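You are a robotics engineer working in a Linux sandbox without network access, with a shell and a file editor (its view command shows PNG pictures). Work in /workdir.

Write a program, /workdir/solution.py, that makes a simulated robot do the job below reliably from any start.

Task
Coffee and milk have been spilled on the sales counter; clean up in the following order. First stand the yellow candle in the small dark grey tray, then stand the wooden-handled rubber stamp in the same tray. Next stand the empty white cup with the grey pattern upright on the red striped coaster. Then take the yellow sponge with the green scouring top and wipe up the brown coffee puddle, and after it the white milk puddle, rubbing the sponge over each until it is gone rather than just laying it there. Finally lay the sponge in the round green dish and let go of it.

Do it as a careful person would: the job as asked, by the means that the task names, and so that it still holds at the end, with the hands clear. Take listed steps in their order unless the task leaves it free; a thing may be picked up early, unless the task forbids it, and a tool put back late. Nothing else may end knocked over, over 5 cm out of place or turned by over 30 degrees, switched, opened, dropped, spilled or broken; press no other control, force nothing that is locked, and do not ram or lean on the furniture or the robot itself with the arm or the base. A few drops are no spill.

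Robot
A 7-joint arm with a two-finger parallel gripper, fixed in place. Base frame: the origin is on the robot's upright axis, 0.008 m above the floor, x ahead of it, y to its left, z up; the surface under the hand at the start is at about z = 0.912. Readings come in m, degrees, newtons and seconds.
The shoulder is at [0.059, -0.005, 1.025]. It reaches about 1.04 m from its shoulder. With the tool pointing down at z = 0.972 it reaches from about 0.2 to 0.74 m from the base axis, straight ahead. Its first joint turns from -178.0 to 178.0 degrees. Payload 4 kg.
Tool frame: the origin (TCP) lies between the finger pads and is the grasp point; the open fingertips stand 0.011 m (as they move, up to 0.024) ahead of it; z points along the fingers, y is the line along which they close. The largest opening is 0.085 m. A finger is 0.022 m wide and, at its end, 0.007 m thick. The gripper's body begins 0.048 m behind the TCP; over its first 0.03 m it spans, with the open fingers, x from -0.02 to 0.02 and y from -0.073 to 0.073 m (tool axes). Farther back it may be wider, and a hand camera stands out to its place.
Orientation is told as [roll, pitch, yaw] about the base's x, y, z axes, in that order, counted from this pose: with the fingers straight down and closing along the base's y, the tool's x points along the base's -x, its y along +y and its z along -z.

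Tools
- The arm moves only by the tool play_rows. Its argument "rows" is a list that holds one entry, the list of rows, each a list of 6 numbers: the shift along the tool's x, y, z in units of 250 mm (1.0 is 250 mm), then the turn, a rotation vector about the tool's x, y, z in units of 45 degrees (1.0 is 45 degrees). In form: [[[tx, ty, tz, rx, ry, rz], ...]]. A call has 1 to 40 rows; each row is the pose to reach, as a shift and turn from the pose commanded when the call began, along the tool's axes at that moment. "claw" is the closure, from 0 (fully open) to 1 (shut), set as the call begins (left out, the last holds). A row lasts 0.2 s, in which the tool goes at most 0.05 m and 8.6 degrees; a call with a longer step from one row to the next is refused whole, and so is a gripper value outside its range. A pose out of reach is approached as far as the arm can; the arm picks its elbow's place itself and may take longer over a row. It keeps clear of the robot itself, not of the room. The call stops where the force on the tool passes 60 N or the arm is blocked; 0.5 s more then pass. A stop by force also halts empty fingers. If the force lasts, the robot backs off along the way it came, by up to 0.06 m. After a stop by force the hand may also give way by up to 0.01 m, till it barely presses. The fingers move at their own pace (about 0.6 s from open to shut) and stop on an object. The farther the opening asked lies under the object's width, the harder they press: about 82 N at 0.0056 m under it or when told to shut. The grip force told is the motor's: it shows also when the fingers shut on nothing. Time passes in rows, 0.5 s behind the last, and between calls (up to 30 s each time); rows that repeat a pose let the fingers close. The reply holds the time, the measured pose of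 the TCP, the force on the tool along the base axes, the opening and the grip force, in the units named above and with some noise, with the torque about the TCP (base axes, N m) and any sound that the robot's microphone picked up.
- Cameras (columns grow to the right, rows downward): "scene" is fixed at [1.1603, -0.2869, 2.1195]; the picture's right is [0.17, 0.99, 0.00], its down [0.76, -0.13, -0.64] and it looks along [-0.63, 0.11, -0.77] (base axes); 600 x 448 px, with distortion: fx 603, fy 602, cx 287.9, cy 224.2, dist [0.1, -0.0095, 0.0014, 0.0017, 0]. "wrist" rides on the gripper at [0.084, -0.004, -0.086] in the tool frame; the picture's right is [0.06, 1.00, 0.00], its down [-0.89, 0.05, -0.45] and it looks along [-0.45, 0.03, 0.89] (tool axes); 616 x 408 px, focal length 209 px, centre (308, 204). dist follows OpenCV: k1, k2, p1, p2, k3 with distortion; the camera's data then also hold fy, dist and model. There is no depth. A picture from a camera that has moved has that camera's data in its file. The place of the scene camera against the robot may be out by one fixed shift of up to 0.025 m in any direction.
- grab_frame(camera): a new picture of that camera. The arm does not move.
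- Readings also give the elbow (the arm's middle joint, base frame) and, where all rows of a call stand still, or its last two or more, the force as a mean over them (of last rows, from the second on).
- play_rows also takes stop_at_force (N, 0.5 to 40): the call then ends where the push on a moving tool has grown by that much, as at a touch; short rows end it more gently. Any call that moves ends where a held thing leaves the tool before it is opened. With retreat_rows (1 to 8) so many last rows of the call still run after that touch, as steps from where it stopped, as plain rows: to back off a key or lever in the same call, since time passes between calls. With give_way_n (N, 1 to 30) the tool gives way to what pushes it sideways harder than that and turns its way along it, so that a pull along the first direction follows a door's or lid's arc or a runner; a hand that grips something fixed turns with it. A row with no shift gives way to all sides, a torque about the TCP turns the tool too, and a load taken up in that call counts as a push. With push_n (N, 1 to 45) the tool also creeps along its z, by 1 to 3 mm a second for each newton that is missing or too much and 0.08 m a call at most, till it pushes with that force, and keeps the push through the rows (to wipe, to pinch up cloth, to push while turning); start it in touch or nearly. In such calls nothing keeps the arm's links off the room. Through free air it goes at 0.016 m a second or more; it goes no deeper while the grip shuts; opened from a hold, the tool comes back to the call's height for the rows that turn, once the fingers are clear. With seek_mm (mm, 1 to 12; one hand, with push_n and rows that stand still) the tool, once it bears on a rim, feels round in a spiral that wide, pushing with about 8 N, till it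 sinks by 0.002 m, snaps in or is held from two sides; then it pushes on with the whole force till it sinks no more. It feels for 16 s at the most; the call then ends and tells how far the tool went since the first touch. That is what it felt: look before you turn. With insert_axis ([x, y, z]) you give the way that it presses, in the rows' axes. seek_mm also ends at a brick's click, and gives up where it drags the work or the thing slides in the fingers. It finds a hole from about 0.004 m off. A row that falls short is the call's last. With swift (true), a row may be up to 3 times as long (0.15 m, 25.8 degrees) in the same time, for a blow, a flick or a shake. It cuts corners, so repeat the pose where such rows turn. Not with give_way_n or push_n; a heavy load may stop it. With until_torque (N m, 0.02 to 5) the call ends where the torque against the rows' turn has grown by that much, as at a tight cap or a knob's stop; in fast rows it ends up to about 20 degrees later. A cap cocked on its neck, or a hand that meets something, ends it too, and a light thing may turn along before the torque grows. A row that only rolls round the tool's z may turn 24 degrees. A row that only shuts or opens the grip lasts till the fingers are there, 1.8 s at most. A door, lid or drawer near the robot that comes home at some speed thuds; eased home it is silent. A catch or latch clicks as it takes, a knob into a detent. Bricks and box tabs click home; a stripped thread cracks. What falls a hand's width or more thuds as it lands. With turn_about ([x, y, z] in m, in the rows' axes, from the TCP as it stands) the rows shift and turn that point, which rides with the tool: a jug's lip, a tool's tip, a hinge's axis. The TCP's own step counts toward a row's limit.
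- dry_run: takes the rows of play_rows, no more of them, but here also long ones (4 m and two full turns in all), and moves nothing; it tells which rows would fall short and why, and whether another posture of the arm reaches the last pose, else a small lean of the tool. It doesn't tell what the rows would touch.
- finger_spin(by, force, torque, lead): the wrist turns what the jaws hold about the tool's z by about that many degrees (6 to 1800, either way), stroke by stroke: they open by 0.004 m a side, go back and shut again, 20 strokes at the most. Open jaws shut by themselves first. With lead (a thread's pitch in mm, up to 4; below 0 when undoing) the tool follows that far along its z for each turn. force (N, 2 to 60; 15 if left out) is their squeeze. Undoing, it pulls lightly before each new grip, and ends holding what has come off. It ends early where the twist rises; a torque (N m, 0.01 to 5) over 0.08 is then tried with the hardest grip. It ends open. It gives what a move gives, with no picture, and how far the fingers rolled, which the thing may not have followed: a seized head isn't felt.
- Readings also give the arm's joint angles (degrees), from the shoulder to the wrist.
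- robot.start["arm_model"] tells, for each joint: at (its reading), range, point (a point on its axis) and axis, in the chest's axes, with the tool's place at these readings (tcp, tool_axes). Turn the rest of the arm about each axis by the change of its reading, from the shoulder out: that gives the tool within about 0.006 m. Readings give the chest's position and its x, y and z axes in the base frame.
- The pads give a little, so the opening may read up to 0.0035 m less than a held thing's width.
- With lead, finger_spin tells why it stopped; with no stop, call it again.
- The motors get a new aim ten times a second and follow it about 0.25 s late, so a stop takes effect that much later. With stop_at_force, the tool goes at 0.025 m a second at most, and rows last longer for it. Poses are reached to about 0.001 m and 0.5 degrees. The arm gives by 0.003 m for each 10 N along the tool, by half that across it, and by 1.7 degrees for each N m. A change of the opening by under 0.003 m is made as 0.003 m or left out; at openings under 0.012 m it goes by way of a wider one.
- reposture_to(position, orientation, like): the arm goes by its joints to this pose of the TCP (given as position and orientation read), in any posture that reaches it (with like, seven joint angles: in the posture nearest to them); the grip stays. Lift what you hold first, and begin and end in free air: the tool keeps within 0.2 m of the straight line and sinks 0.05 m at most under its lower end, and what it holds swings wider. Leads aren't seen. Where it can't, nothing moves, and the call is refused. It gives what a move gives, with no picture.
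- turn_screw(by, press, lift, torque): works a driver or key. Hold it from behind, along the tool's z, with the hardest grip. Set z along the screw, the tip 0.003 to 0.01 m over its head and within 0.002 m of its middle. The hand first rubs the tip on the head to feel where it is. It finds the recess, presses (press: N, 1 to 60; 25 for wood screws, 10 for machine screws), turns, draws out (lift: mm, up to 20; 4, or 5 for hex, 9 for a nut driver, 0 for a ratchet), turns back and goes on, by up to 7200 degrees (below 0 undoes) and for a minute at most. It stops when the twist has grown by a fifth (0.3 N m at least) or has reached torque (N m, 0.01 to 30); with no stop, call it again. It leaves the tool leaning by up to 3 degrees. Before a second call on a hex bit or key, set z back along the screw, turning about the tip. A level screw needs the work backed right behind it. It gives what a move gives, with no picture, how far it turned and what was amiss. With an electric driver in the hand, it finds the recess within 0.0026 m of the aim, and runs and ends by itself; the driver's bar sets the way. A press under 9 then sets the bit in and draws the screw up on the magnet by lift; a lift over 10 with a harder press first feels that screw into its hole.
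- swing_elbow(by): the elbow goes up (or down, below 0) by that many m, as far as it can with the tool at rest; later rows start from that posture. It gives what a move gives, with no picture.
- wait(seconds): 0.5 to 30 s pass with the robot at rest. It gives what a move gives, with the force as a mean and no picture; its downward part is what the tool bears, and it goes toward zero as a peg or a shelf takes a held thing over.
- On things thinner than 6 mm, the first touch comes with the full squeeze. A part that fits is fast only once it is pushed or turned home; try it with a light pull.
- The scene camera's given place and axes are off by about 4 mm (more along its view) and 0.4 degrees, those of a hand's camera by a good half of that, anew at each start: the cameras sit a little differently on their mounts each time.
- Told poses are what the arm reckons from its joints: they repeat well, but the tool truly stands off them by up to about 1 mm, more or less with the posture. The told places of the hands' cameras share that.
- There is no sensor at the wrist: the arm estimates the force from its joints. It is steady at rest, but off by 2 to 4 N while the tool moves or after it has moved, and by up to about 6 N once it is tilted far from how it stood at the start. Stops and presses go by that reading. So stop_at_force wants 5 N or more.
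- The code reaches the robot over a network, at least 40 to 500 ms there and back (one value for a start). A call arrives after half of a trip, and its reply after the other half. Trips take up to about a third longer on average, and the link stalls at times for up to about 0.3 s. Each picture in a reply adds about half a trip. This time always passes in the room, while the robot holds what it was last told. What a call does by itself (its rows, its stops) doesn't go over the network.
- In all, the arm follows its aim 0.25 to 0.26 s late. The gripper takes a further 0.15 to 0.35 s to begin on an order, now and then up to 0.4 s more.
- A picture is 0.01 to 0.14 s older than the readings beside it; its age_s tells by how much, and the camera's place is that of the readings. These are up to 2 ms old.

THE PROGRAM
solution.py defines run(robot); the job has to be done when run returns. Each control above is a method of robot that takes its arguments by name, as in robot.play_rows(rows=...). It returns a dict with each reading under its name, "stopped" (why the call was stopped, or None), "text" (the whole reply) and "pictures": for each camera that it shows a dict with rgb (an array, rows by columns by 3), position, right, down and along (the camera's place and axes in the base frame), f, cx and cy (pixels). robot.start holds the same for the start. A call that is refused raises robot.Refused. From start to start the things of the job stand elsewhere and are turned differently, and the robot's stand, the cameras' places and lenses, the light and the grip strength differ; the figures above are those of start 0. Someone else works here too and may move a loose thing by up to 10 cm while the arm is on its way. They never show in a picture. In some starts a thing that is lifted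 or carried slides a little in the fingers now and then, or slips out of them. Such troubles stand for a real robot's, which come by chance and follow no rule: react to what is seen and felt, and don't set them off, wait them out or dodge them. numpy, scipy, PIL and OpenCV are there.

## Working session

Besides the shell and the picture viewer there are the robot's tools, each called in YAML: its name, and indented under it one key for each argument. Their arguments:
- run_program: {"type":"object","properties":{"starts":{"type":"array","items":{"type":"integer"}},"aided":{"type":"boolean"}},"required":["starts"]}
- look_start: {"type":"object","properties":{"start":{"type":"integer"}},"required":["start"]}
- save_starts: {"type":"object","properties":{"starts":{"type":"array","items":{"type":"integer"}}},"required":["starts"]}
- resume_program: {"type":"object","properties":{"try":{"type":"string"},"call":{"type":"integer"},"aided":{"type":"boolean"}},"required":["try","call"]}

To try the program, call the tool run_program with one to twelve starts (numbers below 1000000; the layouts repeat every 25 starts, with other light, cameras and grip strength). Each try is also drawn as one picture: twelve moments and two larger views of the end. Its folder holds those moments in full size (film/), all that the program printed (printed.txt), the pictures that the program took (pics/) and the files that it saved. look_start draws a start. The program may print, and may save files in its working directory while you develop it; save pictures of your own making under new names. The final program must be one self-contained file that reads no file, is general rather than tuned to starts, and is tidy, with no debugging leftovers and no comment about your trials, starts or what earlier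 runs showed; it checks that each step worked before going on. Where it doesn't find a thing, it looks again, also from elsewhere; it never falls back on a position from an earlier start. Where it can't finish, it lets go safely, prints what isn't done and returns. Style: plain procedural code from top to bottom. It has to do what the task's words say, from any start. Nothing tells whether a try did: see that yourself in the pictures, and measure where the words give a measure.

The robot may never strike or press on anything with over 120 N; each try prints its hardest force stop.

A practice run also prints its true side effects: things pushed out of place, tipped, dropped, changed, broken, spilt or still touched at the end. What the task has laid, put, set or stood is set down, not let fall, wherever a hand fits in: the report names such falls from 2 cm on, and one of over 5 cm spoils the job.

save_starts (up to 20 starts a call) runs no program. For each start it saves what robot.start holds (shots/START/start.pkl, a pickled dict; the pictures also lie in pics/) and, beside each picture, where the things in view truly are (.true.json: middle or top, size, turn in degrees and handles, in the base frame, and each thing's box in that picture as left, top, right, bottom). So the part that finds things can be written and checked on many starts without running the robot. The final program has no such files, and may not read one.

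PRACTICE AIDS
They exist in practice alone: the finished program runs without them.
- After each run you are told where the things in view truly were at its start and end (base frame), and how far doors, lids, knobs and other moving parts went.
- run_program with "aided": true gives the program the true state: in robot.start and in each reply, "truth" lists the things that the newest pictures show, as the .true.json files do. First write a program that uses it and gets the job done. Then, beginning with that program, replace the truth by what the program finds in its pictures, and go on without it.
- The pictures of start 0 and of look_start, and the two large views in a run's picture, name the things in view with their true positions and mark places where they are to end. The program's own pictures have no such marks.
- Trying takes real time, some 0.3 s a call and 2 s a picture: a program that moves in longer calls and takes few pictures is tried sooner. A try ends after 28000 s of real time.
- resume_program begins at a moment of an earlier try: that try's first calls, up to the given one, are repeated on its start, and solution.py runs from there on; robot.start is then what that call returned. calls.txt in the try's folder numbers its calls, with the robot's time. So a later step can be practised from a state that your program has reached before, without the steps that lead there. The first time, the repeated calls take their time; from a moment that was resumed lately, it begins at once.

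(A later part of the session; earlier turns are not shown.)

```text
truly, at the end (base frame, m): beeswax candle middle [0.691, -0.371, 0.961], turned -86.0 degrees; jewellery tray middle [0.669, -0.412, 0.919], turned -126.0 degrees; rubber stamp middle [0.643, -0.436, 0.955], turned 136.0 degrees; white dye cup middle [0.51, 0.481, 0.954], turned -82.0 degrees; felted coaster middle [0.509, 0.483, 0.913], turned 180.0 degrees; sponge middle [0.476, 0.303, 0.93]; glazed dish middle [0.476, 0.306, 0.925], turned 173.0 degrees; cash register cash key middle [0.608, -0.161, 1.034], slid to -0.0 (shut 0.0, open 0.006); cash register open key middle [0.615, -0.097, 1.034], slid to -0.0 (shut 0.0, open 0.006); cash register card key middle [0.658, -0.166, 1.034], slid to -0.0 (shut 0.0, open 0.006); cash register void key middle [0.665, -0.102, 1.034], slid to -0.0 (shut 0.0, open 0.006); cash register zero key middle [0.613, 0.014, 1.034], slid to -0.0 (shut 0.0, open 0.006); cash register three key middle [0.646, -0.029, 1.034], slid to -0.0 (shut 0.0, open 0.006); cash register two key middle [0.651, 0.01, 1.034], slid to -0.0 (shut 0.0, open 0.006); cash register six key middle [0.684, -0.033, 1.034], slid to -0.0 (shut 0.0, open 0.006); cash register add key middle [0.715, -0.107, 1.034], slid to -0.0 (shut 0.0, open 0.006)
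truly, parts that move: cash register zero key slides from 0 (shut) to 6 (open) mm: -0 at the start, -0 to -0 on the way, -0 at the end; cash register open key slides from 0 (shut) to 6 (open) mm: -0 at the start, -0 to -0 on the way, -0 at the end; cash register three key slides from 0 (shut) to 6 (open) mm: -0 at the start, -0 to -0 on the way, -0 at the end; cash register two key slides from 0 (shut) to 6 (open) mm: -0 at the start, -0 to -0 on the way, -0 at the end; cash register cash key slides from 0 (shut) to 6 (open) mm: -0 at the start, -0 to -0 on the way, -0 at the end; cash register one key slides from 0 (shut) to 6 (open) mm: -0 at the start, -0 to -0 on the way, -0 at the end; cash register void key slides from 0 (shut) to 6 (open) mm: -0 at the start, -0 to -0 on the way, -0 at the end; cash register six key slides from 0 (shut) to 6 (open) mm: -0 at the start, -0 to -0 on the way, -0 at the end
Done: look the counter over.
Trouble: the arm stopped: stopped in row 25: the arm was blocked; the commanded pose is now the measured one.
Done: stand the candle in the tray.
Done: stand the stamp in the tray.
Done: stand the cup on the coaster.
Done: find the coffee.
Done: find the milk.
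Done: wipe up the coffee.
Done: wipe up the milk.
Done: lay the sponge in the dish.
Done: check the cup again.
Done: check the candle again.
Done: check the stamp again.

start 40: the program ran to its end; ended at 596 s after 235 calls; force stops 0; side effects: none; picture: runs/019_start40/film.png
truly, at the start (base frame, m): beeswax candle middle [0.413, -0.291, 0.955], turned 100.0 degrees; jewellery tray middle [0.399, -0.449, 0.919], turned 3.0 degrees; rubber stamp middle [0.589, -0.196, 0.949], turned -131.0 degrees; white dye cup middle [0.482, 0.267, 0.948], turned -173.0 degrees; felted coaster middle [0.342, 0.537, 0.913], turned -177.0 degrees; sponge middle [0.306, 0.188, 0.927]; glazed dish middle [0.38, 0.381, 0.925], turned -178.0 degrees; cash register cash key middle [0.556, -0.066, 1.034], slid to -0.0 (shut 0.0, open 0.006); cash register open key middle [0.554, -0.001, 1.034], slid to -0.0 (shut 0.0, open 0.006); cash register card key middle [0.606, -0.064, 1.034], slid to -0.0 (shut 0.0, open 0.006); cash register void key middle [0.604, 0.001, 1.034], slid to -0.0 (shut 0.0, open 0.006); cash register three key middle [0.576, 0.07, 1.034], slid to -0.0 (shut 0.0, open 0.006); cash register zero key middle [0.537, 0.109, 1.034], slid to -0.0 (shut 0.0, open 0.006); cash register add key middle [0.654, 0.002, 1.034], slid to -0.0 (shut 0.0, open 0.006); cash register two key middle [0.575, 0.11, 1.034], slid to -0.0 (shut 0.0, open 0.006); cash register six key middle [0.614, 0.071, 1.034], slid to -0.0 (shut 0.0, open 0.006)
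truly, at the end (base frame, m): beeswax candle middle [0.343, -0.453, 0.96], turned 90.0 degrees; jewellery tray middle [0.399, -0.449, 0.919], turned 3.0 degrees; rubber stamp middle [0.446, -0.446, 0.954], turned -55.0 degrees; white dye cup middle [0.341, 0.537, 0.954], turned 172.0 degrees; felted coaster middle [0.342, 0.537, 0.913], turned -177.0 degrees; sponge middle [0.378, 0.379, 0.931]; glazed dish middle [0.38, 0.381, 0.925], turned -178.0 degrees; cash register cash key middle [0.556, -0.066, 1.034], slid to -0.0 (shut 0.0, open 0.006); cash register open key middle [0.554, -0.001, 1.034], slid to -0.0 (shut 0.0, open 0.006); cash register card key middle [0.606, -0.064, 1.034], slid to -0.0 (shut 0.0, open 0.006); gift voucher middle [0.403, -0.624, 0.916], turned -92.0 degrees
truly, parts that move: cash register cash key slides from 0 (shut) to 6 (open) mm: -0 at the start, -0 to -0 on the way, -0 at the end; cash register open key slides from 0 (shut) to 6 (open) mm: -0 at the start, -0 to -0 on the way, -0 at the end; cash register card key slides from 0 (shut) to 6 (open) mm: -0 at the start, -0 to -0 on the way, -0 at the end; cash register void key slides from 0 (shut) to 6 (open) mm: -0 at the start, -0 to -0 on the way, -0 at the end; cash register three key slides from 0 (shut) to 6 (open) mm: -0 at the start, -0 to -0 on the way, -0 at the end; cash register zero key slides from 0 (shut) to 6 (open) mm: -0 at the start, -0 to -0 on the way, -0 at the end; cash register add key slides from 0 (shut) to 6 (open) mm: -0 at the start, -0 to -0 on the way, -0 at the end; cash register two key slides from 0 (shut) to 6 (open) mm: -0 at the start, -0 to -0 on the way, -0 at the end
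Done: look the counter over.
Done: stand the candle in the tray.
Done: stand the stamp in the tray.
Done: stand the cup on the coaster.
Done: find the coffee.
Done: find the milk.
Done: wipe up the coffee.
Done: wipe up the milk.
Done: lay the sponge in the dish.
Done: check the cup again.
Done: check the candle again.
Done: check the stamp again.

start 44: the program ran to its end; ended at 435 s after 179 calls; force stops 0; side effects: none; picture: runs/019_start44/film.png
truly, at the start (base frame, m): beeswax candle middle [0.394, -0.257, 0.975], turned -60.0 degrees; jewellery tray middle [0.477, -0.428, 0.937], turned 155.0 degrees; rubber stamp middle [0.611, -0.24, 0.969], turned 132.0 degrees; white dye cup middle [0.573, 0.26, 0.967], turned -172.0 degrees; felted coaster middle [0.373, 0.526, 0.933], turned -119.0 degrees; sponge middle [0.403, 0.119, 0.946]; glazed dish middle [0.406, 0.291, 0.945], turned -58.0 degrees; cash register zero key middle [0.565, 0.081, 1.053], slid to -0.0 (shut 0.0, open 0.006); cash register open key middle [0.588, -0.028, 1.053], slid to -0.0 (shut 0.0, open 0.006); cash register three key middle [0.606, 0.044, 1.053], slid to -0.0 (shut 0.0, open 0.006); cash register two key middle [0.603, 0.084, 1.053], slid to -0.0 (shut 0.0, open 0.006); cash register cash key middle [0.594, -0.093, 1.053], slid to -0.0 (shut 0.0, open 0.006); cash register one key middle [0.6, 0.124, 1.053], slid to -0.0 (shut 0.0, open 0.006); cash register void key middle [0.638, -0.024, 1.053], slid to -0.0 (shut 0.0, open 0.006); cash register six key middle [0.644, 0.047, 1.053], slid to -0.0 (shut 0.0, open 0.006); cash register five key middle [0.641, 0.087, 1.053], slid to -0.0 (shut 0.0, open 0.006)
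truly, at the end (base frame, m): beeswax candle middle [0.421, -0.436, 0.98], turned -72.0 degrees; jewellery tray middle [0.464, -0.456, 0.937], turned 155.0 degrees; rubber stamp middle [0.497, -0.475, 0.974], turned 164.0 degrees; white dye cup middle [0.374, 0.525, 0.973], turned 176.0 degrees; felted coaster middle [0.373, 0.526, 0.933], turned -119.0 degrees; sponge middle [0.406, 0.288, 0.95]; glazed dish middle [0.406, 0.291, 0.945], turned -58.0 degrees; cash register cash key middle [0.594, -0.093, 1.053], slid to -0.0 (shut 0.0, open 0.006); cash register open key middle [0.588, -0.028, 1.053], slid to -0.0 (shut 0.0, open 0.006); cash register card key middle [0.643, -0.089, 1.053], slid to -0.0 (shut 0.0, open 0.006); cash register void key middle [0.638, -0.024, 1.053], slid to -0.0 (shut 0.0, open 0.006)
truly, parts that move: cash register zero key slides from 0 (shut) to 6 (open) mm: -0 at the start, -0 to -0 on the way, -0 at the end; cash register open key slides from 0 (shut) to 6 (open) mm: -0 at the start, -0 to -0 on the way, -0 at the end; cash register three key slides from 0 (shut) to 6 (open) mm: -0 at the start, -0 to -0 on the way, -0 at the end; cash register two key slides from 0 (shut) to 6 (open) mm: -0 at the start, -0 to -0 on the way, -0 at the end; cash register cash key slides from 0 (shut) to 6 (open) mm: -0 at the start, -0 to -0 on the way, -0 at the end; cash register one key slides from 0 (shut) to 6 (open) mm: -0 at the start, -0 to -0 on the way, -0 at the end; cash register void key slides from 0 (shut) to 6 (open) mm: -0 at the start, -0 to -0 on the way, -0 at the end; cash register six key slides from 0 (shut) to 6 (open) mm: -0 at the start, -0 to -0 on the way, -0 at the end
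Done: look the counter over.
Done: stand the candle in the tray.
Done: stand the stamp in the tray.
Done: stand the cup on the coaster.
Done: find the coffee.
Done: find the milk.
Done: wipe up the coffee.
Done: wipe up the milk.
Done: lay the sponge in the dish.
Done: check the cup again.
Done: check the candle again.
Done: check the stamp again.

start 45: the program ran to its end; ended at 441 s after 183 calls; force stops 0; side effects: none; picture: runs/019_start45/film.png
truly, at the start (base frame, m): beeswax candle middle [0.317, -0.407, 0.969], turned -79.0 degrees; jewellery tray middle [0.41, -0.469, 0.931], turned -111.0 degrees; rubber stamp middle [0.574, -0.264, 0.963], turned 92.0 degrees; white dye cup middle [0.534, 0.216, 0.961], turned -178.0 degrees; felted coaster middle [0.404, 0.507, 0.927], turned 160.0 degrees; sponge middle [0.342, 0.127, 0.94]; glazed dish middle [0.419, 0.346, 0.939], turned 160.0 degrees; cash register cash key middle [0.544, -0.126, 1.047], slid to -0.0 (shut 0.0, open 0.006); cash register open key middle [0.55, -0.061, 1.047], slid to -0.0 (shut 0.0, open 0.006); cash register card key middle [0.594, -0.13, 1.047], slid to -0.0 (shut 0.0, open 0.006); cash register void key middle [0.6, -0.065, 1.047], slid to -0.0 (shut 0.0, open 0.006); cash register three key middle [0.58, 0.007, 1.047], slid to -0.0 (shut 0.0, open 0.006); cash register zero key middle [0.545, 0.05, 1.047], slid to -0.0 (shut 0.0, open 0.006); cash register add key middle [0.65, -0.07, 1.047], slid to -0.0 (shut 0.0, open 0.006); cash register six key middle [0.618, 0.003, 1.047], slid to -0.0 (shut 0.0, open 0.006); cash register two key middle [0.583, 0.047, 1.047], slid to -0.0 (shut 0.0, open 0.006)
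truly, at the end (base frame, m): beeswax candle middle [0.394, -0.505, 0.973], turned -73.0 degrees; jewellery tray middle [0.41, -0.469, 0.931], turned -111.0 degrees; rubber stamp middle [0.421, -0.433, 0.967], turned 84.0 degrees; white dye cup middle [0.402, 0.505, 0.967], turned -174.0 degrees; felted coaster middle [0.404, 0.507, 0.927], turned 160.0 degrees; sponge middle [0.414, 0.344, 0.944]; glazed dish middle [0.419, 0.346, 0.939], turned 160.0 degrees; cash register cash key middle [0.544, -0.126, 1.047], slid to -0.0 (shut 0.0, open 0.006); cash register open key middle [0.55, -0.061, 1.047], slid to -0.0 (shut 0.0, open 0.006); cash register card key middle [0.594, -0.13, 1.047], slid to -0.0 (shut 0.0, open 0.006); cash register void key middle [0.6, -0.065, 1.047], slid to -0.0 (shut 0.0, open 0.006); cash register three key middle [0.58, 0.007, 1.047], slid to -0.0 (shut 0.0, open 0.006); price scanner middle [0.596, -0.446, 0.974], turned -95.0 degrees
truly, parts that move: cash register cash key slides from 0 (shut) to 6 (open) mm: -0 at the start, -0 to -0 on the way, -0 at the end; cash register open key slides from 0 (shut) to 6 (open) mm: -0 at the start, -0 to -0 on the way, -0 at the end; cash register card key slides from 0 (shut) to 6 (open) mm: -0 at the start, -0 to -0 on the way, -0 at the end; cash register void key slides from 0 (shut) to 6 (open) mm: -0 at the start, -0 to -0 on the way, -0 at the end; cash register three key slides from 0 (shut) to 6 (open) mm: -0 at the start, -0 to -0 on the way, -0 at the end; cash register zero key slides from 0 (shut) to 6 (open) mm: -0 at the start, -0 to -0 on the way, -0 at the end; cash register add key slides from 0 (shut) to 6 (open) mm: -0 at the start, -0 to -0 on the way, -0 at the end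; cash register six key slides from 0 (shut) to 6 (open) mm: -0 at the start, -0 to -0 on the way, -0 at the end
Done: look the counter over.
Done: stand the candle in the tray.
Done: stand the stamp in the tray.
Done: stand the cup on the coaster.
Done: find the coffee.
Done: find the milk.
Done: wipe up the coffee.
Done: wipe up the milk.
Done: lay the sponge in the dish.
Done: check the cup again.
Done: check the candle again.
Done: check the stamp again.

start 47: the program ran to its end; ended at 605 s after 242 calls; force stops 0; side effects: counter sponge was laid on the spill, not wiped over it; picture: runs/019_start47/film.png
truly, at the start (base frame, m): beeswax candle middle [0.188, -0.405, 0.959], turned 163.0 degrees; jewellery tray middle [0.045, -0.583, 0.922], turned 141.0 degrees; rubber stamp middle [0.266, -0.515, 0.953], turned -171.0 degrees; white dye cup middle [0.615, -0.122, 0.952], turned 144.0 degrees; felted coaster middle [0.685, 0.188, 0.917], turned 141.0 degrees; sponge middle [0.426, -0.074, 0.93]; glazed dish middle [0.611, 0.042, 0.929], turned 121.0 degrees; cash register cash key middle [0.43, -0.411, 1.038], slid to -0.0 (shut 0.0, open 0.006); cash register open key middle [0.472, -0.362, 1.038], slid to -0.0 (shut 0.0, open 0.006); cash register card key middle [0.467, -0.444, 1.038], slid to -0.0 (shut 0.0, open 0.006); cash register void key middle [0.51, -0.395, 1.038], slid to -0.0 (shut 0.0, open 0.006); cash register zero key middle [0.534, -0.27, 1.038], slid to -0.0 (shut 0.0, open 0.006); cash register three key middle [0.536, -0.325, 1.038], slid to -0.0 (shut 0.0, open 0.006); cash register two key middle [0.562, -0.295, 1.038], slid to -0.0 (shut 0.0, open 0.006); cash register six key middle [0.565,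 -0.35, 1.038], slid to -0.0 (shut 0.0, open 0.006); cash register add key middle [0.548, -0.428, 1.038], slid to -0.0 (shut 0.0, open 0.006)
truly, at the end (base frame, m): beeswax candle middle [0.188, -0.405, 0.959], turned 163.0 degrees; jewellery tray middle [0.045, -0.583, 0.922], turned 141.0 degrees; rubber stamp middle [0.266, -0.515, 0.953], turned -171.0 degrees; white dye cup middle [0.615, -0.122, 0.952], turned 144.0 degrees; felted coaster middle [0.685, 0.188, 0.917], turned 141.0 degrees; sponge middle [0.426, -0.074, 0.93]; glazed dish middle [0.611, 0.042, 0.929], turned 121.0 degrees
truly, parts that move: cash register cash key slides from 0 (shut) to 6 (open) mm: -0 at the start, -0 to -0 on the way, -0 at the end; cash register open key slides from 0 (shut) to 6 (open) mm: -0 at the start, -0 to -0 on the way, -0 at the end; cash register card key slides from 0 (shut) to 6 (open) mm: -0 at the start, -0 to -0 on the way, -0 at the end; cash register void key slides from 0 (shut) to 6 (open) mm: -0 at the start, -0 to -0 on the way, -0 at the end; cash register zero key slides from 0 (shut) to 6 (open) mm: -0 at the start, -0 to -0 on the way, -0 at the end; cash register three key slides from 0 (shut) to 6 (open) mm: -0 at the start, -0 to -0 on the way, -0 at the end; cash register two key slides from 0 (shut) to 6 (open) mm: -0 at the start, -0 to -0 on the way, -0 at the end; cash register six key slides from 0 (shut) to 6 (open) mm: -0 at the start, -0 to -0 on the way, -0 at the end
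Done: look the counter over.
Trouble: the cup was not found.
Trouble: the cup was not found.
Trouble: the cup was not found.
Trouble: the cup was not found.
Trouble: the cup was not found.
Not done: stand the candle in the tray.
Not done: stand the stamp in the tray.
Not done: stand the cup on the coaster.
Not done: find the coffee.
Not done: find the milk.
Not done: wipe up the coffee.
Not done: wipe up the milk.
Not done: lay the sponge in the dish.
Not done: check the cup again.
Not done: check the candle again.
Not done: check the stamp again.

start 49: the program ran to its end; ended at 504 s after 191 calls; force stops 0; side effects: none; picture: runs/019_start49/film.png
truly, at the start (base frame, m): beeswax candle middle [0.288, -0.202, 0.965], turned -78.0 degrees; jewellery tray middle [0.3, -0.375, 0.929], turned 97.0 degrees; rubber stamp middle [0.502, -0.288, 0.959], turned -152.0 degrees; white dye cup middle [0.529, 0.223, 0.958], turned -170.0 degrees; felted coaster middle [0.415, 0.521, 0.923], turned 172.0 degrees; sponge middle [0.376, 0.153, 0.937]; glazed dish middle [0.42, 0.35, 0.936], turned 177.0 degrees; cash register zero key middle [0.556, 0.062, 1.044], slid to -0.0 (shut 0.0, open 0.006); cash register one key middle [0.598, 0.097, 1.044], slid to -0.0 (shut 0.0, open 0.006); cash register two key middle [0.594, 0.058, 1.044], slid to -0.0 (shut 0.0, open 0.006); cash register three key middle [0.589, 0.018, 1.044], slid to -0.0 (shut 0.0, open 0.006); cash register four key middle [0.636, 0.093, 1.044], slid to -0.0 (shut 0.0, open 0.006); cash register five key middle [0.632, 0.053, 1.044], slid to -0.0 (shut 0.0, open 0.006); cash register open key middle [0.558, -0.049, 1.044], slid to -0.0 (shut 0.0, open 0.006); cash register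 six key middle [0.627, 0.014, 1.044], slid to -0.0 (shut 0.0, open 0.006); cash register seven key middle [0.674, 0.089, 1.044], slid to -0.0 (shut 0.0, open 0.006)
truly, at the end (base frame, m): beeswax candle middle [0.302, -0.422, 0.971], turned -97.0 degrees; jewellery tray middle [0.3, -0.375, 0.929], turned 97.0 degrees; rubber stamp middle [0.293, -0.327, 0.965], turned 173.0 degrees; white dye cup middle [0.415, 0.52, 0.964], turned -51.0 degrees; felted coaster middle [0.415, 0.522, 0.923], turned 172.0 degrees; sponge middle [0.418, 0.348, 0.941]; glazed dish middle [0.42, 0.35, 0.936], turned 177.0 degrees; cash register cash key middle [0.55, -0.114, 1.044], slid to -0.0 (shut 0.0, open 0.006); cash register card key middle [0.6, -0.119, 1.044], slid to -0.0 (shut 0.0, open 0.006); cash register open key middle [0.558, -0.049, 1.044], slid to -0.0 (shut 0.0, open 0.006); gift voucher middle [0.318, -0.642, 0.926], turned -100.0 degrees
truly, parts that move: cash register zero key slides from 0 (shut) to 6 (open) mm: -0 at the start, -0 to -0 on the way, -0 at the end; cash register one key slides from 0 (shut) to 6 (open) mm: -0 at the start, -0 to -0 on the way, -0 at the end; cash register two key slides from 0 (shut) to 6 (open) mm: -0 at the start, -0 to -0 on the way, -0 at the end; cash register three key slides from 0 (shut) to 6 (open) mm: -0 at the start, -0 to -0 on the way, -0 at the end; cash register four key slides from 0 (shut) to 6 (open) mm: -0 at the start, -0 to -0 on the way, -0 at the end; cash register five key slides from 0 (shut) to 6 (open) mm: -0 at the start, -0 to -0 on the way, -0 at the end; cash register open key slides from 0 (shut) to 6 (open) mm: -0 at the start, -0 to -0 on the way, -0 at the end; cash register six key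 slides from 0 (shut) to 6 (open) mm: -0 at the start, -0 to -0 on the way, -0 at the end
Done: look the counter over.
Done: stand the candle in the tray.
Done: stand the stamp in the tray.
Done: stand the cup on the coaster.
Done: find the coffee.
Done: find the milk.
Done: wipe up the coffee.
Done: wipe up the milk.
Done: lay the sponge in the dish.
Done: check the cup again.
Done: check the candle again.
Done: check the stamp again.
```

```bash
cd /workdir && ls && ls dev runs | head -150 && wc -l dev/main.py
```

```text
dev
pics
runs
shots
solution.py
start0
dev:
a.png
b.png
build.sh
collect.py
common.py
ed.py
ends.py
exp.py
inject.py
kin.py
main.py
main_v1.py
main_v3.py
mont.py
shim.py
show.py
slides.py
t1.py
t10.py
t11.py
t12.py
t13.py
t14.py
t15.py
t16.py
t17.py
t2.py
t3.py
t4.py
t5.py
t6.py
t7.py
t8.py
t9.py
tab.py
vis.py

runs:
003_start3
004_start3
005_start3
006_start0
006_start1
006_start13
006_start17
006_start18
006_start2
006_start21
006_start23
006_start24
006_start5
007_start13
008_start13
009_start13
010_start13
011_start0
011_start1
011_start17
012_start0
012_start1
012_start16
013_start16
014_start16
015_start1
015_start16
015_start2
015_start3
015_start4
015_start5
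015_start6
015_start7
016_start0
016_start3
016_start4
016_start5
017_start14
017_start16
017_start17
017_start18
017_start2
017_start21
017_start23
017_start7
018_start10
018_start11
018_start7
018_start8
018_start9
019_start32
019_start33
019_start34
019_start35
019_start36
019_start37
019_start38
019_start40
019_start44
019_start45
019_start47
019_start49
1103 dev/main.py
```

```bash
cd /workdir && sed -n 1,420p dev/main.py
```

```text
"""Tidy the sales counter: candle and stamp into the tray, cup onto the coaster, wipe up, sponge into the dish.

Lengths are in metres and angles in degrees. A pose of the hand is [x, y, z, heading, lean, roll]: the heading is
the side that the hand camera stands out to, the lean is about the line on which the fingers close, and the roll is
across that line.
"""
import contextlib
import itertools

import cv2
import numpy as np
from scipy.sparse import coo_matrix
from scipy.sparse.csgraph import dijkstra
from scipy.spatial import cKDTree
from scipy.spatial.transform import Rotation

# The arm.
SHOULDER = np.array([0.06, 0.0, 1.025])
UPPER_ARM, FOREARM, HAND = 0.421, 0.314, 0.31
FULL_OPENING = 0.085
TIPS = 0.023  # how far the nearly shut fingertips stand ahead of the TCP
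CAMERA_IN_HAND = np.array([0.08, 0.0, -0.084])
FINGERS_DOWN = np.diag([-1.0, 1.0, -1.0])
TURNS = np.arange(-150, 151, 15)  # headings to choose from, counted from the bearing

# Level outlines by which things are found: (height, length, width). Without a width it is a circle; several
# widths are spread evenly from the thing's foot to its top.
HANDLE = (0.015, 0.013, 0.016, 0.021, 0.026, 0.030, 0.031, 0.029, 0.023, 0.008)
OUTLINES = {
    "candle": [(0.089, 0.056, None)],
    "stamp": [(0.063, 0.030, None), (0.015, 0.061, 0.030)],
    "cup": [(0.075, 0.069, None), (0.075, 0.078, None)],
    "sponge": [(0.032, 0.090, 0.060)],
    "tray": [(0.016, 0.200, 0.110)],
    "coaster": [(0.006, 0.110, 0.110)],
    "dish": [(0.030, 0.182, None)],
    "keypad": [(0.115, 0.304, 0.210)],
    "lying candle": [(0.028, 0.093, 0.056)],
    "lying stamp": [(0.016, 0.078, (0.063,) * 4 + HANDLE)],
    "propped stamp": [(0.022, 0.076, (0.034,) * 4 + HANDLE)],
    "lying cup": [(0.034, 0.080, (0.040, 0.068, 0.079, 0.080, 0.074))],
}
TOPS = {"candle": 0.095, "stamp": 0.08, "cup": 0.076, "sponge": 0.032, "tray": 0.02, "coaster": 0.01, "dish": 0.031,
        "lying candle": 0.056, "lying stamp": 0.034, "propped stamp": 0.06, "lying cup": 0.075}
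# Ranges of hue (as a difference from the counter's wood), saturation and brightness (as shares of the wood's).
COLOURS = {
    "wood": ((-9, 9), (0.5, 1.4), (0.55, 2)),
    "candle": ((4, 48), (0.3, 2), (0.25, 2)),
    "stamp": ((-2, 24), (0.5, 1.15), (0.15, 2)),
    "cup": ((-180, 180), (0, 0.62), (0.15, 2)),
    "lying cup": ((-180, 180), (0, 0.62), (0.55, 2)),
    "sponge": ((50, 150), (0.4, 2), (0.05, 1.1)),
    "tray": ((-40, 40), (0, 0.66), (0.1, 0.75)),
    "coaster": ((-45, -11), (0.85, 2), (0.1, 1.2)),
    "dish": ((8, 45), (0.5, 1.5), (0.12, 1.05)),
    "keypad": ((-180, 180), (0, 0.5), (0.8, 3)),
    "coffee": ((-24, 8), (1.06, 2), (0.18, 0.84)),
    "milk": ((-180, 180), (0, 0.45), (0.6, 3)),
}
# Things to carry: height of the grasp, opening on the way in, width between the pads, opening asked to hold it.
GRASPS = {
    "candle": (0.068, 0.082, 0.056, 0.044),
    "stamp": (0.064, 0.056, 0.030, 0.018),
    "cup": (0.062, 0.085, 0.078, 0.064),
    "sponge": (0.032, 0.078, 0.060, 0.040),
}
# How far from its middle towards its top a lying thing is taken.
LYING_GRASPS = {"candle": 0.012, "stamp": 0.022, "cup": 0.012}
SPONGE_SOLE = np.array(list(itertools.product(np.linspace(-0.048, 0.048, 5), (-0.032, 0, 0.032), (0.032,))))
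INSIDE_HEIGHT = {"tray": 0.006, "coaster": 0.006, "dish": 0.007}
# The cash register and the wall behind it, from the keypad's middle: (front, back, half width, height).
REGISTER = [(-0.149, 0.25, 0.17, 0.09), (-0.107, 0.11, 0.153, 0.118), (-0.092, 0.06, 0.138, 0.135),
            (0.105, 0.22, 0.155, 0.23), (0.3, 1.0, 2.0, 0.3)]
SURE = {"candle": 0.33, "cup": 0.35}  # things with a bold outline need a higher score to count as found
CLEARANCE = 0.018  # left under the hand and what it carries
MAP_CELL = 0.005


class Trouble(Exception):
    """A step went wrong in a way that another attempt may put right."""


# Geometry

def wrap(angle):
    return (angle + 180) % 360 - 180


def unit(angle):
    return np.array([np.cos(np.radians(angle)), np.sin(np.radians(angle))])


def bearing(point):
    return np.degrees(np.arctan2(point[..., 1] - SHOULDER[1], point[..., 0] - SHOULDER[0]))


def radius(point):
    return np.linalg.norm(point[:2] - SHOULDER[:2])


def around(angle, distance, z, lean):
    """The pose at that bearing and distance from the shoulder, with the camera outwards."""
    return np.array([*SHOULDER[:2] + distance * unit(angle), z, angle, lean, 0.0])


def tool_axes(pose):
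    return Rotation.from_euler("ZYX", np.asarray(pose)[..., 3:] * (1, -1, 1) + (0, 0, 180), degrees=True).as_matrix()


def grid(middle, span, cell):
    steps = np.arange(-round(span / cell), round(span / cell) + 1) * cell
    return np.dstack(np.meshgrid(middle[0] + steps, middle[1] + steps)).astype(np.float32)


MAP = grid((0.35, 0.0), 0.9, MAP_CELL)


def on_map(layer, xy):
    at = np.rint((xy[..., :2] - MAP[0, 0]) / MAP_CELL).astype(int).clip(0, len(MAP) - 1)
    return layer[at[..., 1], at[..., 0]]


def disc(size, cell=MAP_CELL):
    return (np.linalg.norm(grid((0, 0), size, cell), axis=-1) <= size + cell / 4).astype(np.uint8)


def outside_by(xy, thing):
    """How far points lie outside a thing's outline; below zero they are inside."""
    _, length, width = OUTLINES[thing["shape"]][-1]
    offset = xy - thing["xy"]
    if width is None:
        return np.linalg.norm(offset, axis=-1) - thing["scale"] * length / 2
    return np.maximum(np.abs(offset @ unit(thing["yaw"])) - thing["scale"] * length / 2,
                      np.abs(offset @ unit(thing["yaw"] + 90)) - thing["scale"] * np.max(width) / 2)


def spare_reach(pose):
    """How much farther the arm could stretch at a pose, or at each of several; below zero it is out of reach."""
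    along = tool_axes(pose)[..., 2]
    wrist = pose[..., :3] - HAND * along
    distance = np.linalg.norm(wrist - SHOULDER, axis=-1)
    fold = np.arccos(np.clip((distance ** 2 + FOREARM ** 2 - UPPER_ARM ** 2) / (2 * distance * FOREARM), -1, 1))
    slope = np.arcsin((wrist[..., 2] - SHOULDER[2]) / distance) - fold
    forearm = np.stack([*np.cos(slope) * unit(bearing(wrist)), np.sin(slope)], -1)
    bend = np.degrees(np.arccos((along * forearm).sum(-1).clip(-1, 1)))
    at_limit = (bend > 113) | (distance < 0.29) | (np.abs(pose[..., 3] - bearing(wrist)) > 162)
    return np.where(at_limit, -0.05, UPPER_ARM + FOREARM - 0.012 - distance)


def hand_parts(opening):
    """Corners of the gripper's convex parts in tool axes, each from two sections (half x, inner y, outer y, z)."""
    y = opening / 2
    tip = 0.024 - 0.013 * (max(opening, 0) / FULL_OPENING) ** 2.5
    pad = ((0.012, y, y + 0.008, tip), (0.014, y, y + 0.016, tip - 0.040))
    link = ((0.020, y - 0.002, y + 0.027, tip - 0.038), (0.020, y / 2, 0.063 + y / 4, tip - 0.070))
    knuckle = (link[1], (0.020, 0.0, 0.063 + y / 4, -0.078))
    palm = ((0.024, 0.0, 0.035, -0.047), (0.040, 0.0, 0.045, -0.075))
    return [np.array([(sx * x, side * v, z) for x, a, b, z in part for sx in (-1, 1) for v in (a, b)])
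            for part in (pad, link, knuckle, palm) for side in (-1, 1)]


def hand_points(opening):
    """Points on the outside of the gripper, the wrist and the cameras, in tool axes."""
    points = [part[:4] + share * (part[4:] - part[:4]) for part in hand_parts(opening) for share in (0, 0.33, 0.67, 1)]
    points.append([(*0.047 * unit(a), z) for a in range(0, 360, 30) for z in (-0.1, -0.14, -0.2)])
    points.append(list(itertools.product((0.06, 0.085, 0.11), (-0.028, 0, 0.028), (-0.07, -0.11))))
    points.append(list(itertools.product((0.075,), (-0.048, 0, 0.048), (-0.135,))))
    return np.vstack(points)


# Motion

def measured(job):
    turn = Rotation.from_euler("xyz", job["reading"]["orientation"], degrees=True).as_matrix()
    return np.array(job["reading"]["position"]), turn @ FINGERS_DOWN


def here(job):
    position, axes = measured(job)
    heading, lean, roll = Rotation.from_matrix(axes).as_euler("ZYX", degrees=True)
    by_joint = bearing(position) + job["reading"]["joint angles"][6]
    return np.array([*position, by_joint + wrap(heading - by_joint), -lean, wrap(roll - 180)])


def raised(pose, by):
    return pose + [0, 0, by, 0, 0, 0]


def steps_to(start, goal, speed, turn=38):
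    change = goal - start
    count = int(np.ceil(5 * max(np.linalg.norm(change[:3]) / speed, np.linalg.norm(change[3:]) / turn, 0.2)))
    return [start + change * k / count for k in range(1, count + 1)]


def through(goals, speed):
    return [goals[0]] + [pose for start, goal in zip(goals, goals[1:]) for pose in steps_to(start, goal, speed)]


def play(job, poses, **options):
    """Run through the poses, one a row. Returns why the arm stopped early, or None."""
    while poses:
        position, axes = measured(job)
        count = min(40, sum(1 for _ in itertools.takewhile(lambda p: abs(p[3] - poses[0][3]) < 160, poses)))
        rows = [[*axes.T @ (p[:3] - position) / 0.25,
                 *Rotation.from_matrix(axes.T @ tool_axes(p)).as_rotvec(degrees=True) / 45] for p in poses[:count]]
        job["reading"] = job["robot"].play_rows(rows=[np.array(rows).tolist()], **options)
        if job["held"] and not holds(job, job["held"]):
            name, job["held"] = job["held"], None
            job["things"][name]["xy"] = here(job)[:2]
            raise Trouble(f"the {name} slipped out of the fingers")
        if job["reading"]["stopped"]:
            return job["reading"]["stopped"]
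        if np.linalg.norm(measured(job)[0] - poses[count - 1][:3]) > 0.015:
            return "it fell short of its aim"
        poses = poses[count:]
    return None


def move(job, *goals, speed=0.15, **options):
    stopped = play(job, through([here(job), *goals], speed)[1:], **options)
    if stopped:
        raise Trouble(f"the arm stopped: {stopped}")


def travel(job, goal):
    """Go up, round the shoulder above everything on the counter, and on to the goal."""
    start, way = here(job), []
    for share in np.linspace(0, 1, 2 + int(abs(bearing(goal) - bearing(start)) / 25)):
        pose = start + share * (goal - start)
        angle, distance = (f(start) + share * (f(goal) - f(start)) for f in (bearing, radius))
        pose[:2] = SHOULDER[:2] + distance * unit(angle)
        way.append(pose)
    high = max(job["counter"] + 0.17, *clear_heights(job, through(way, 0.05)))
    move(job, *[within_reach(raised(pose, max(high - pose[2], 0))) for pose in way], goal, speed=0.2)


def within_reach(pose):
    """The pose, drawn in towards the shoulder as far as is needed."""
    pose = pose.copy()
    while spare_reach(pose) < 0 and radius(pose) > 0.4:
        pose[:2] -= 0.01 * unit(bearing(pose))
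    return pose


def straighten(job, pose):
    """Go to the pose in the posture that the arm works in: elbow up, upper arm and forearm untwisted."""
    orientation = Rotation.from_matrix(tool_axes(pose) @ FINGERS_DOWN).as_euler("xyz", degrees=True)
    job["reading"] = job["robot"].reposture_to(position=pose[:3].tolist(), orientation=orientation.tolist(),
                                               like=[float(bearing(pose)), 0, 0, 70, 0, 90, 0])


def set_opening(job, opening):
    job["reading"] = job["robot"].play_rows(rows=[[[0.0] * 6] * 4], claw=float(np.clip(1 - opening / FULL_OPENING, 0, 1)))


def holds(job, name):
    return job["reading"]["grip_force"] > 1.5 and 0.003 < job["reading"]["grip_width"] < GRASPS[name][2] + 0.012


def touch_down(job, depth):
    """Lower the hand gently, by that much at most, until it stops twice at one height. Returns whether it did."""
    lowest, last = raised(here(job), -depth), np.inf
    while play(job, steps_to(here(job), lowest, 0.008), stop_at_force=6):
        if last - here(job)[2] < 0.0015:
            return True
        last = here(job)[2]
    return False


# Pictures

def project(view, points):
    x, y, z = np.moveaxis((np.asarray(points, np.float32) - view["position"]) @ view["axes"], -1, 0)
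    scale = np.float32(view["f"]) / np.maximum(z, 1e-3)
    return np.stack([view["cx"] - 0.5 + x * scale, view["cy"] - 0.5 + y * scale], -1).astype(np.float32)


def corners(job, name):
    """Points round a thing where it was last seen."""
    thing = job["things"][name]
    _, length, width = OUTLINES[thing["shape"]][-1]
    if width is None or thing["shape"] == "stamp":
        rim = [(length / 2 + 0.004) * unit(angle) for angle in range(0, 360, 30)]
    else:
        along, across = (length / 2 + 0.002) * unit(thing["yaw"]), (np.max(width) / 2 + 0.002) * unit(thing["yaw"] + 90)
        rim = [u * along + v * across for u in np.linspace(-1, 1, 5) for v in (-1, 0, 1)]
    foot = foot_height(job, name, thing["xy"])
    return np.array([(*thing["xy"] + point, foot + z) for point in rim for z in (0, TOPS[thing["shape"]] + 0.004)])


def hiding(view, bodies):
    """The view with these convex bodies marked as not seen."""
    seen = np.ones_like(view["seen"])
    for body in bodies:
        cv2.fillConvexPoly(seen, cv2.convexHull(project(view, body).clip(-5000, 5000).astype(np.int32)), 0)
    return dict(view, seen=seen * view["seen"])


def make_view(job, picture):
    """A hand camera picture with its colours set against the wood's, and what the hand hides marked."""
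    rgb = cv2.GaussianBlur(np.asarray(picture["rgb"], np.float32) / 255, (0, 0), 0.7)
    view = {key: picture[key] for key in ("f", "cx", "cy")}
    view["position"] = np.array(picture["position"], np.float32)
    view["axes"] = np.array([picture["right"], picture["down"], picture["along"]], np.float32).T
    position, axes = measured(job)
    parts = hand_parts(job["reading"]["grip_width"]) + ([job["grasp"]["corners"]] if job["held"] else [])
    view = hiding(dict(view, seen=np.ones(rgb.shape[:2], np.float32)), [position + part @ axes.T for part in parts])
    view["seen"] = cv2.erode(view["seen"], np.ones((11, 11)))
    hue, saturation, value = cv2.split(cv2.cvtColor(rgb, cv2.COLOR_RGB2HSV))
    wood = (hue > 10) & (hue < 36) & (saturation > 0.45) & (view["seen"] > 0)
    if wood.mean() > 0.01:
        wood &= value > 0.7 * np.percentile(value[wood], 97)
        job["wood"] = [np.median(channel[wood]) for channel in (hue, saturation, value)]
    view["tone"] = np.dstack([wrap(hue - job["wood"][0]), saturation / job["wood"][1], value / job["wood"][2]])
    view["log"] = np.log(rgb + 0.12)
    return view


def snap(job):
    return make_view(job, job["robot"].grab_frame(camera="wrist")["pictures"]["wrist"])


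def look_from(job, pose):
    """Take a picture from that pose, or from as near to it as reach and room allow."""
    pose = within_reach(pose)
    pose[2] = max(pose[2], clear_heights(job, [pose])[0])
    pose = within_reach(pose)
    travel(job, pose)
    if abs(job["reading"]["joint angles"][2]) > 45:
        straighten(job, pose)
    return snap(job)


def look_past_load(job, xy):
    """Take a picture of a place from a new side, keeping what is held level, low and over the counter."""
    start, grasp, choices = here(job), job["grasp"]["pose"], []
    poses = [np.array([*xy + side * unit(heading + 90) - (0.025 + 0.001 * grasp[4]) * unit(heading), grasp[2], heading, grasp[4], 0])
             for heading in bearing(xy) + TURNS for side in (-0.12, 0.12)]
    for pose, height, inside in zip(poses, clear_heights(job, poses), well_inside(job, np.array(poses))):
        awkward = spare_reach(pose) < 0.01 or not inside or np.linalg.norm(pose[:2] - start[:2]) < 0.07
        choices.append((height + 0.2 * awkward + abs(pose[3] - start[3]) / 10000, pose))
    carry(job, cheapest(choices)[1])
    return snap(job)


def look_at(job, xy, side=0.0):
    """Take a picture of a place on the counter from that far to one side."""
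    pose = around(bearing(xy), 0, 0, np.interp(radius(xy), (0.3, 0.45, 0.8), (10, 22, 35)))
    pose[:3] = [*xy, job["counter"]] - tool_axes(pose) @ (CAMERA_IN_HAND + [-0.07, side, 0.335])
    return look_from(job, pose)


def look_down_on(job, xy):
    """Take a picture with the camera straight over a place on the counter."""
    pose = around(bearing(xy), 0, 0, np.interp(radius(xy), (0.45, 0.8), (10, 30)))
    pose[:3] = [*xy, job["counter"] + 0.26] - tool_axes(pose) @ CAMERA_IN_HAND
    return look_from(job, pose)


def look_round(job, xy):
    """Pictures of a place from either side, so that glare and the hand's shadow lie differently in each."""
    return [look_at(job, xy, side) for side in (-0.12, 0, 0.12)]


def coloured(view, name):
    low, high = np.array(COLOURS.get(name, COLOURS[name.split()[-1]]), float).T
    return (cv2.inRange(view["tone"], low, high) > 0).astype(np.float32)


def from_above(view, xy, z, *images):
    """What is seen of a level plane, then each of the images laid out on that plane."""
    where = project(view, np.dstack([xy, np.full(xy.shape[:2], z, np.float32)])).clip(-9, 2000)
    return [cv2.remap(image, where, None, cv2.INTER_LINEAR) for image in (view["seen"], *images)]


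# Finding things

def edges_and_colour(views, name, xy, z, cell):
    """On a level plane: edges that the views agree on (by doubled angle), the thing's colour, and what is seen."""
    edges = np.zeros(xy.shape, np.float32)
    colour, total = np.zeros((2, *xy.shape[:2]), np.float32)
    for view in views:
        seen, log, fits = from_above(view, xy, z, view["log"], coloured(view, name))
        above = float(view["position"][2] - z)
        weight = cv2.erode(seen, np.ones((5, 5))) / (1 + ((xy - view["position"][:2]) ** 2).sum(-1) / above ** 2) ** 2
        per_pixel = max(1.0, above / view["f"] / cell) / 8
        log = cv2.GaussianBlur(log, (0, 0), 0.7)
        dx, dy = cv2.Sobel(log, -1, 1, 0, scale=per_pixel), cv2.Sobel(log, -1, 0, 1, scale=per_pixel)
        xx, yy, mixed = (dx * dx).sum(-1), (dy * dy).sum(-1), (dx * dy).sum(-1)
        edges += np.dstack([xx - yy, 2 * mixed]) * (weight / (cv2.dilate(xx + yy, None) + 0.03 ** 2))[..., None]
        colour += fits * weight
        total += weight
    return edges / (total[..., None] + 0.01), colour / (total + 0.01), total / (total + 0.01)


def template(length, width, yaw, cell):
    """Kernels of an outline: its line, its normal's direction, its inside, and the stretch that each cell is on."""
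    xy = grid((0, 0), np.hypot(length, np.max(width)) / 2 + 3 * cell, cell)
    if not np.any(width):
        distance, normal = np.linalg.norm(xy, axis=-1) - length / 2, np.arctan2(xy[..., 1], xy[..., 0])
        stretch = np.floor(normal / np.pi * 3) % 6
    else:
        u, v = xy @ unit(yaw), xy @ unit(yaw + 90)
        stations = np.linspace(-length / 2, length / 2, np.size(width))
        behind, ahead = (np.interp(u + step, stations, np.ravel(width) / 2) for step in (-0.001, 0.001))
        slope = np.arctan2(ahead - behind, 0.002)
        past_end, past_side = np.abs(u) - length / 2, (np.abs(v) - (behind + ahead) / 2) * np.cos(slope)
        distance = np.maximum(past_end, past_side)
        normal = np.radians(yaw) + (np.pi / 2 + np.sign(v) * slope) * (past_side > past_end)
        stretch = np.where(past_side > past_end, 2 + (v > 0), u > 0)
    return np.exp(-0.5 * (distance / (0.7 * cell)) ** 2), normal, (distance < 0) / (distance < 0).sum(), stretch


def spread(image, kernel):
    return cv2.filter2D(image, -1, kernel.astype(np.float32), borderType=cv2.BORDER_CONSTANT)


def match(views, name, foot, middle, span, cell, yaws, scales, all_round):
    """For places round the middle, the best (score, yaw, scale). With all_round, every stretch has to show."""
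    xy = grid(middle, span + OUTLINES[name][-1][1] * 0.8, cell)
```

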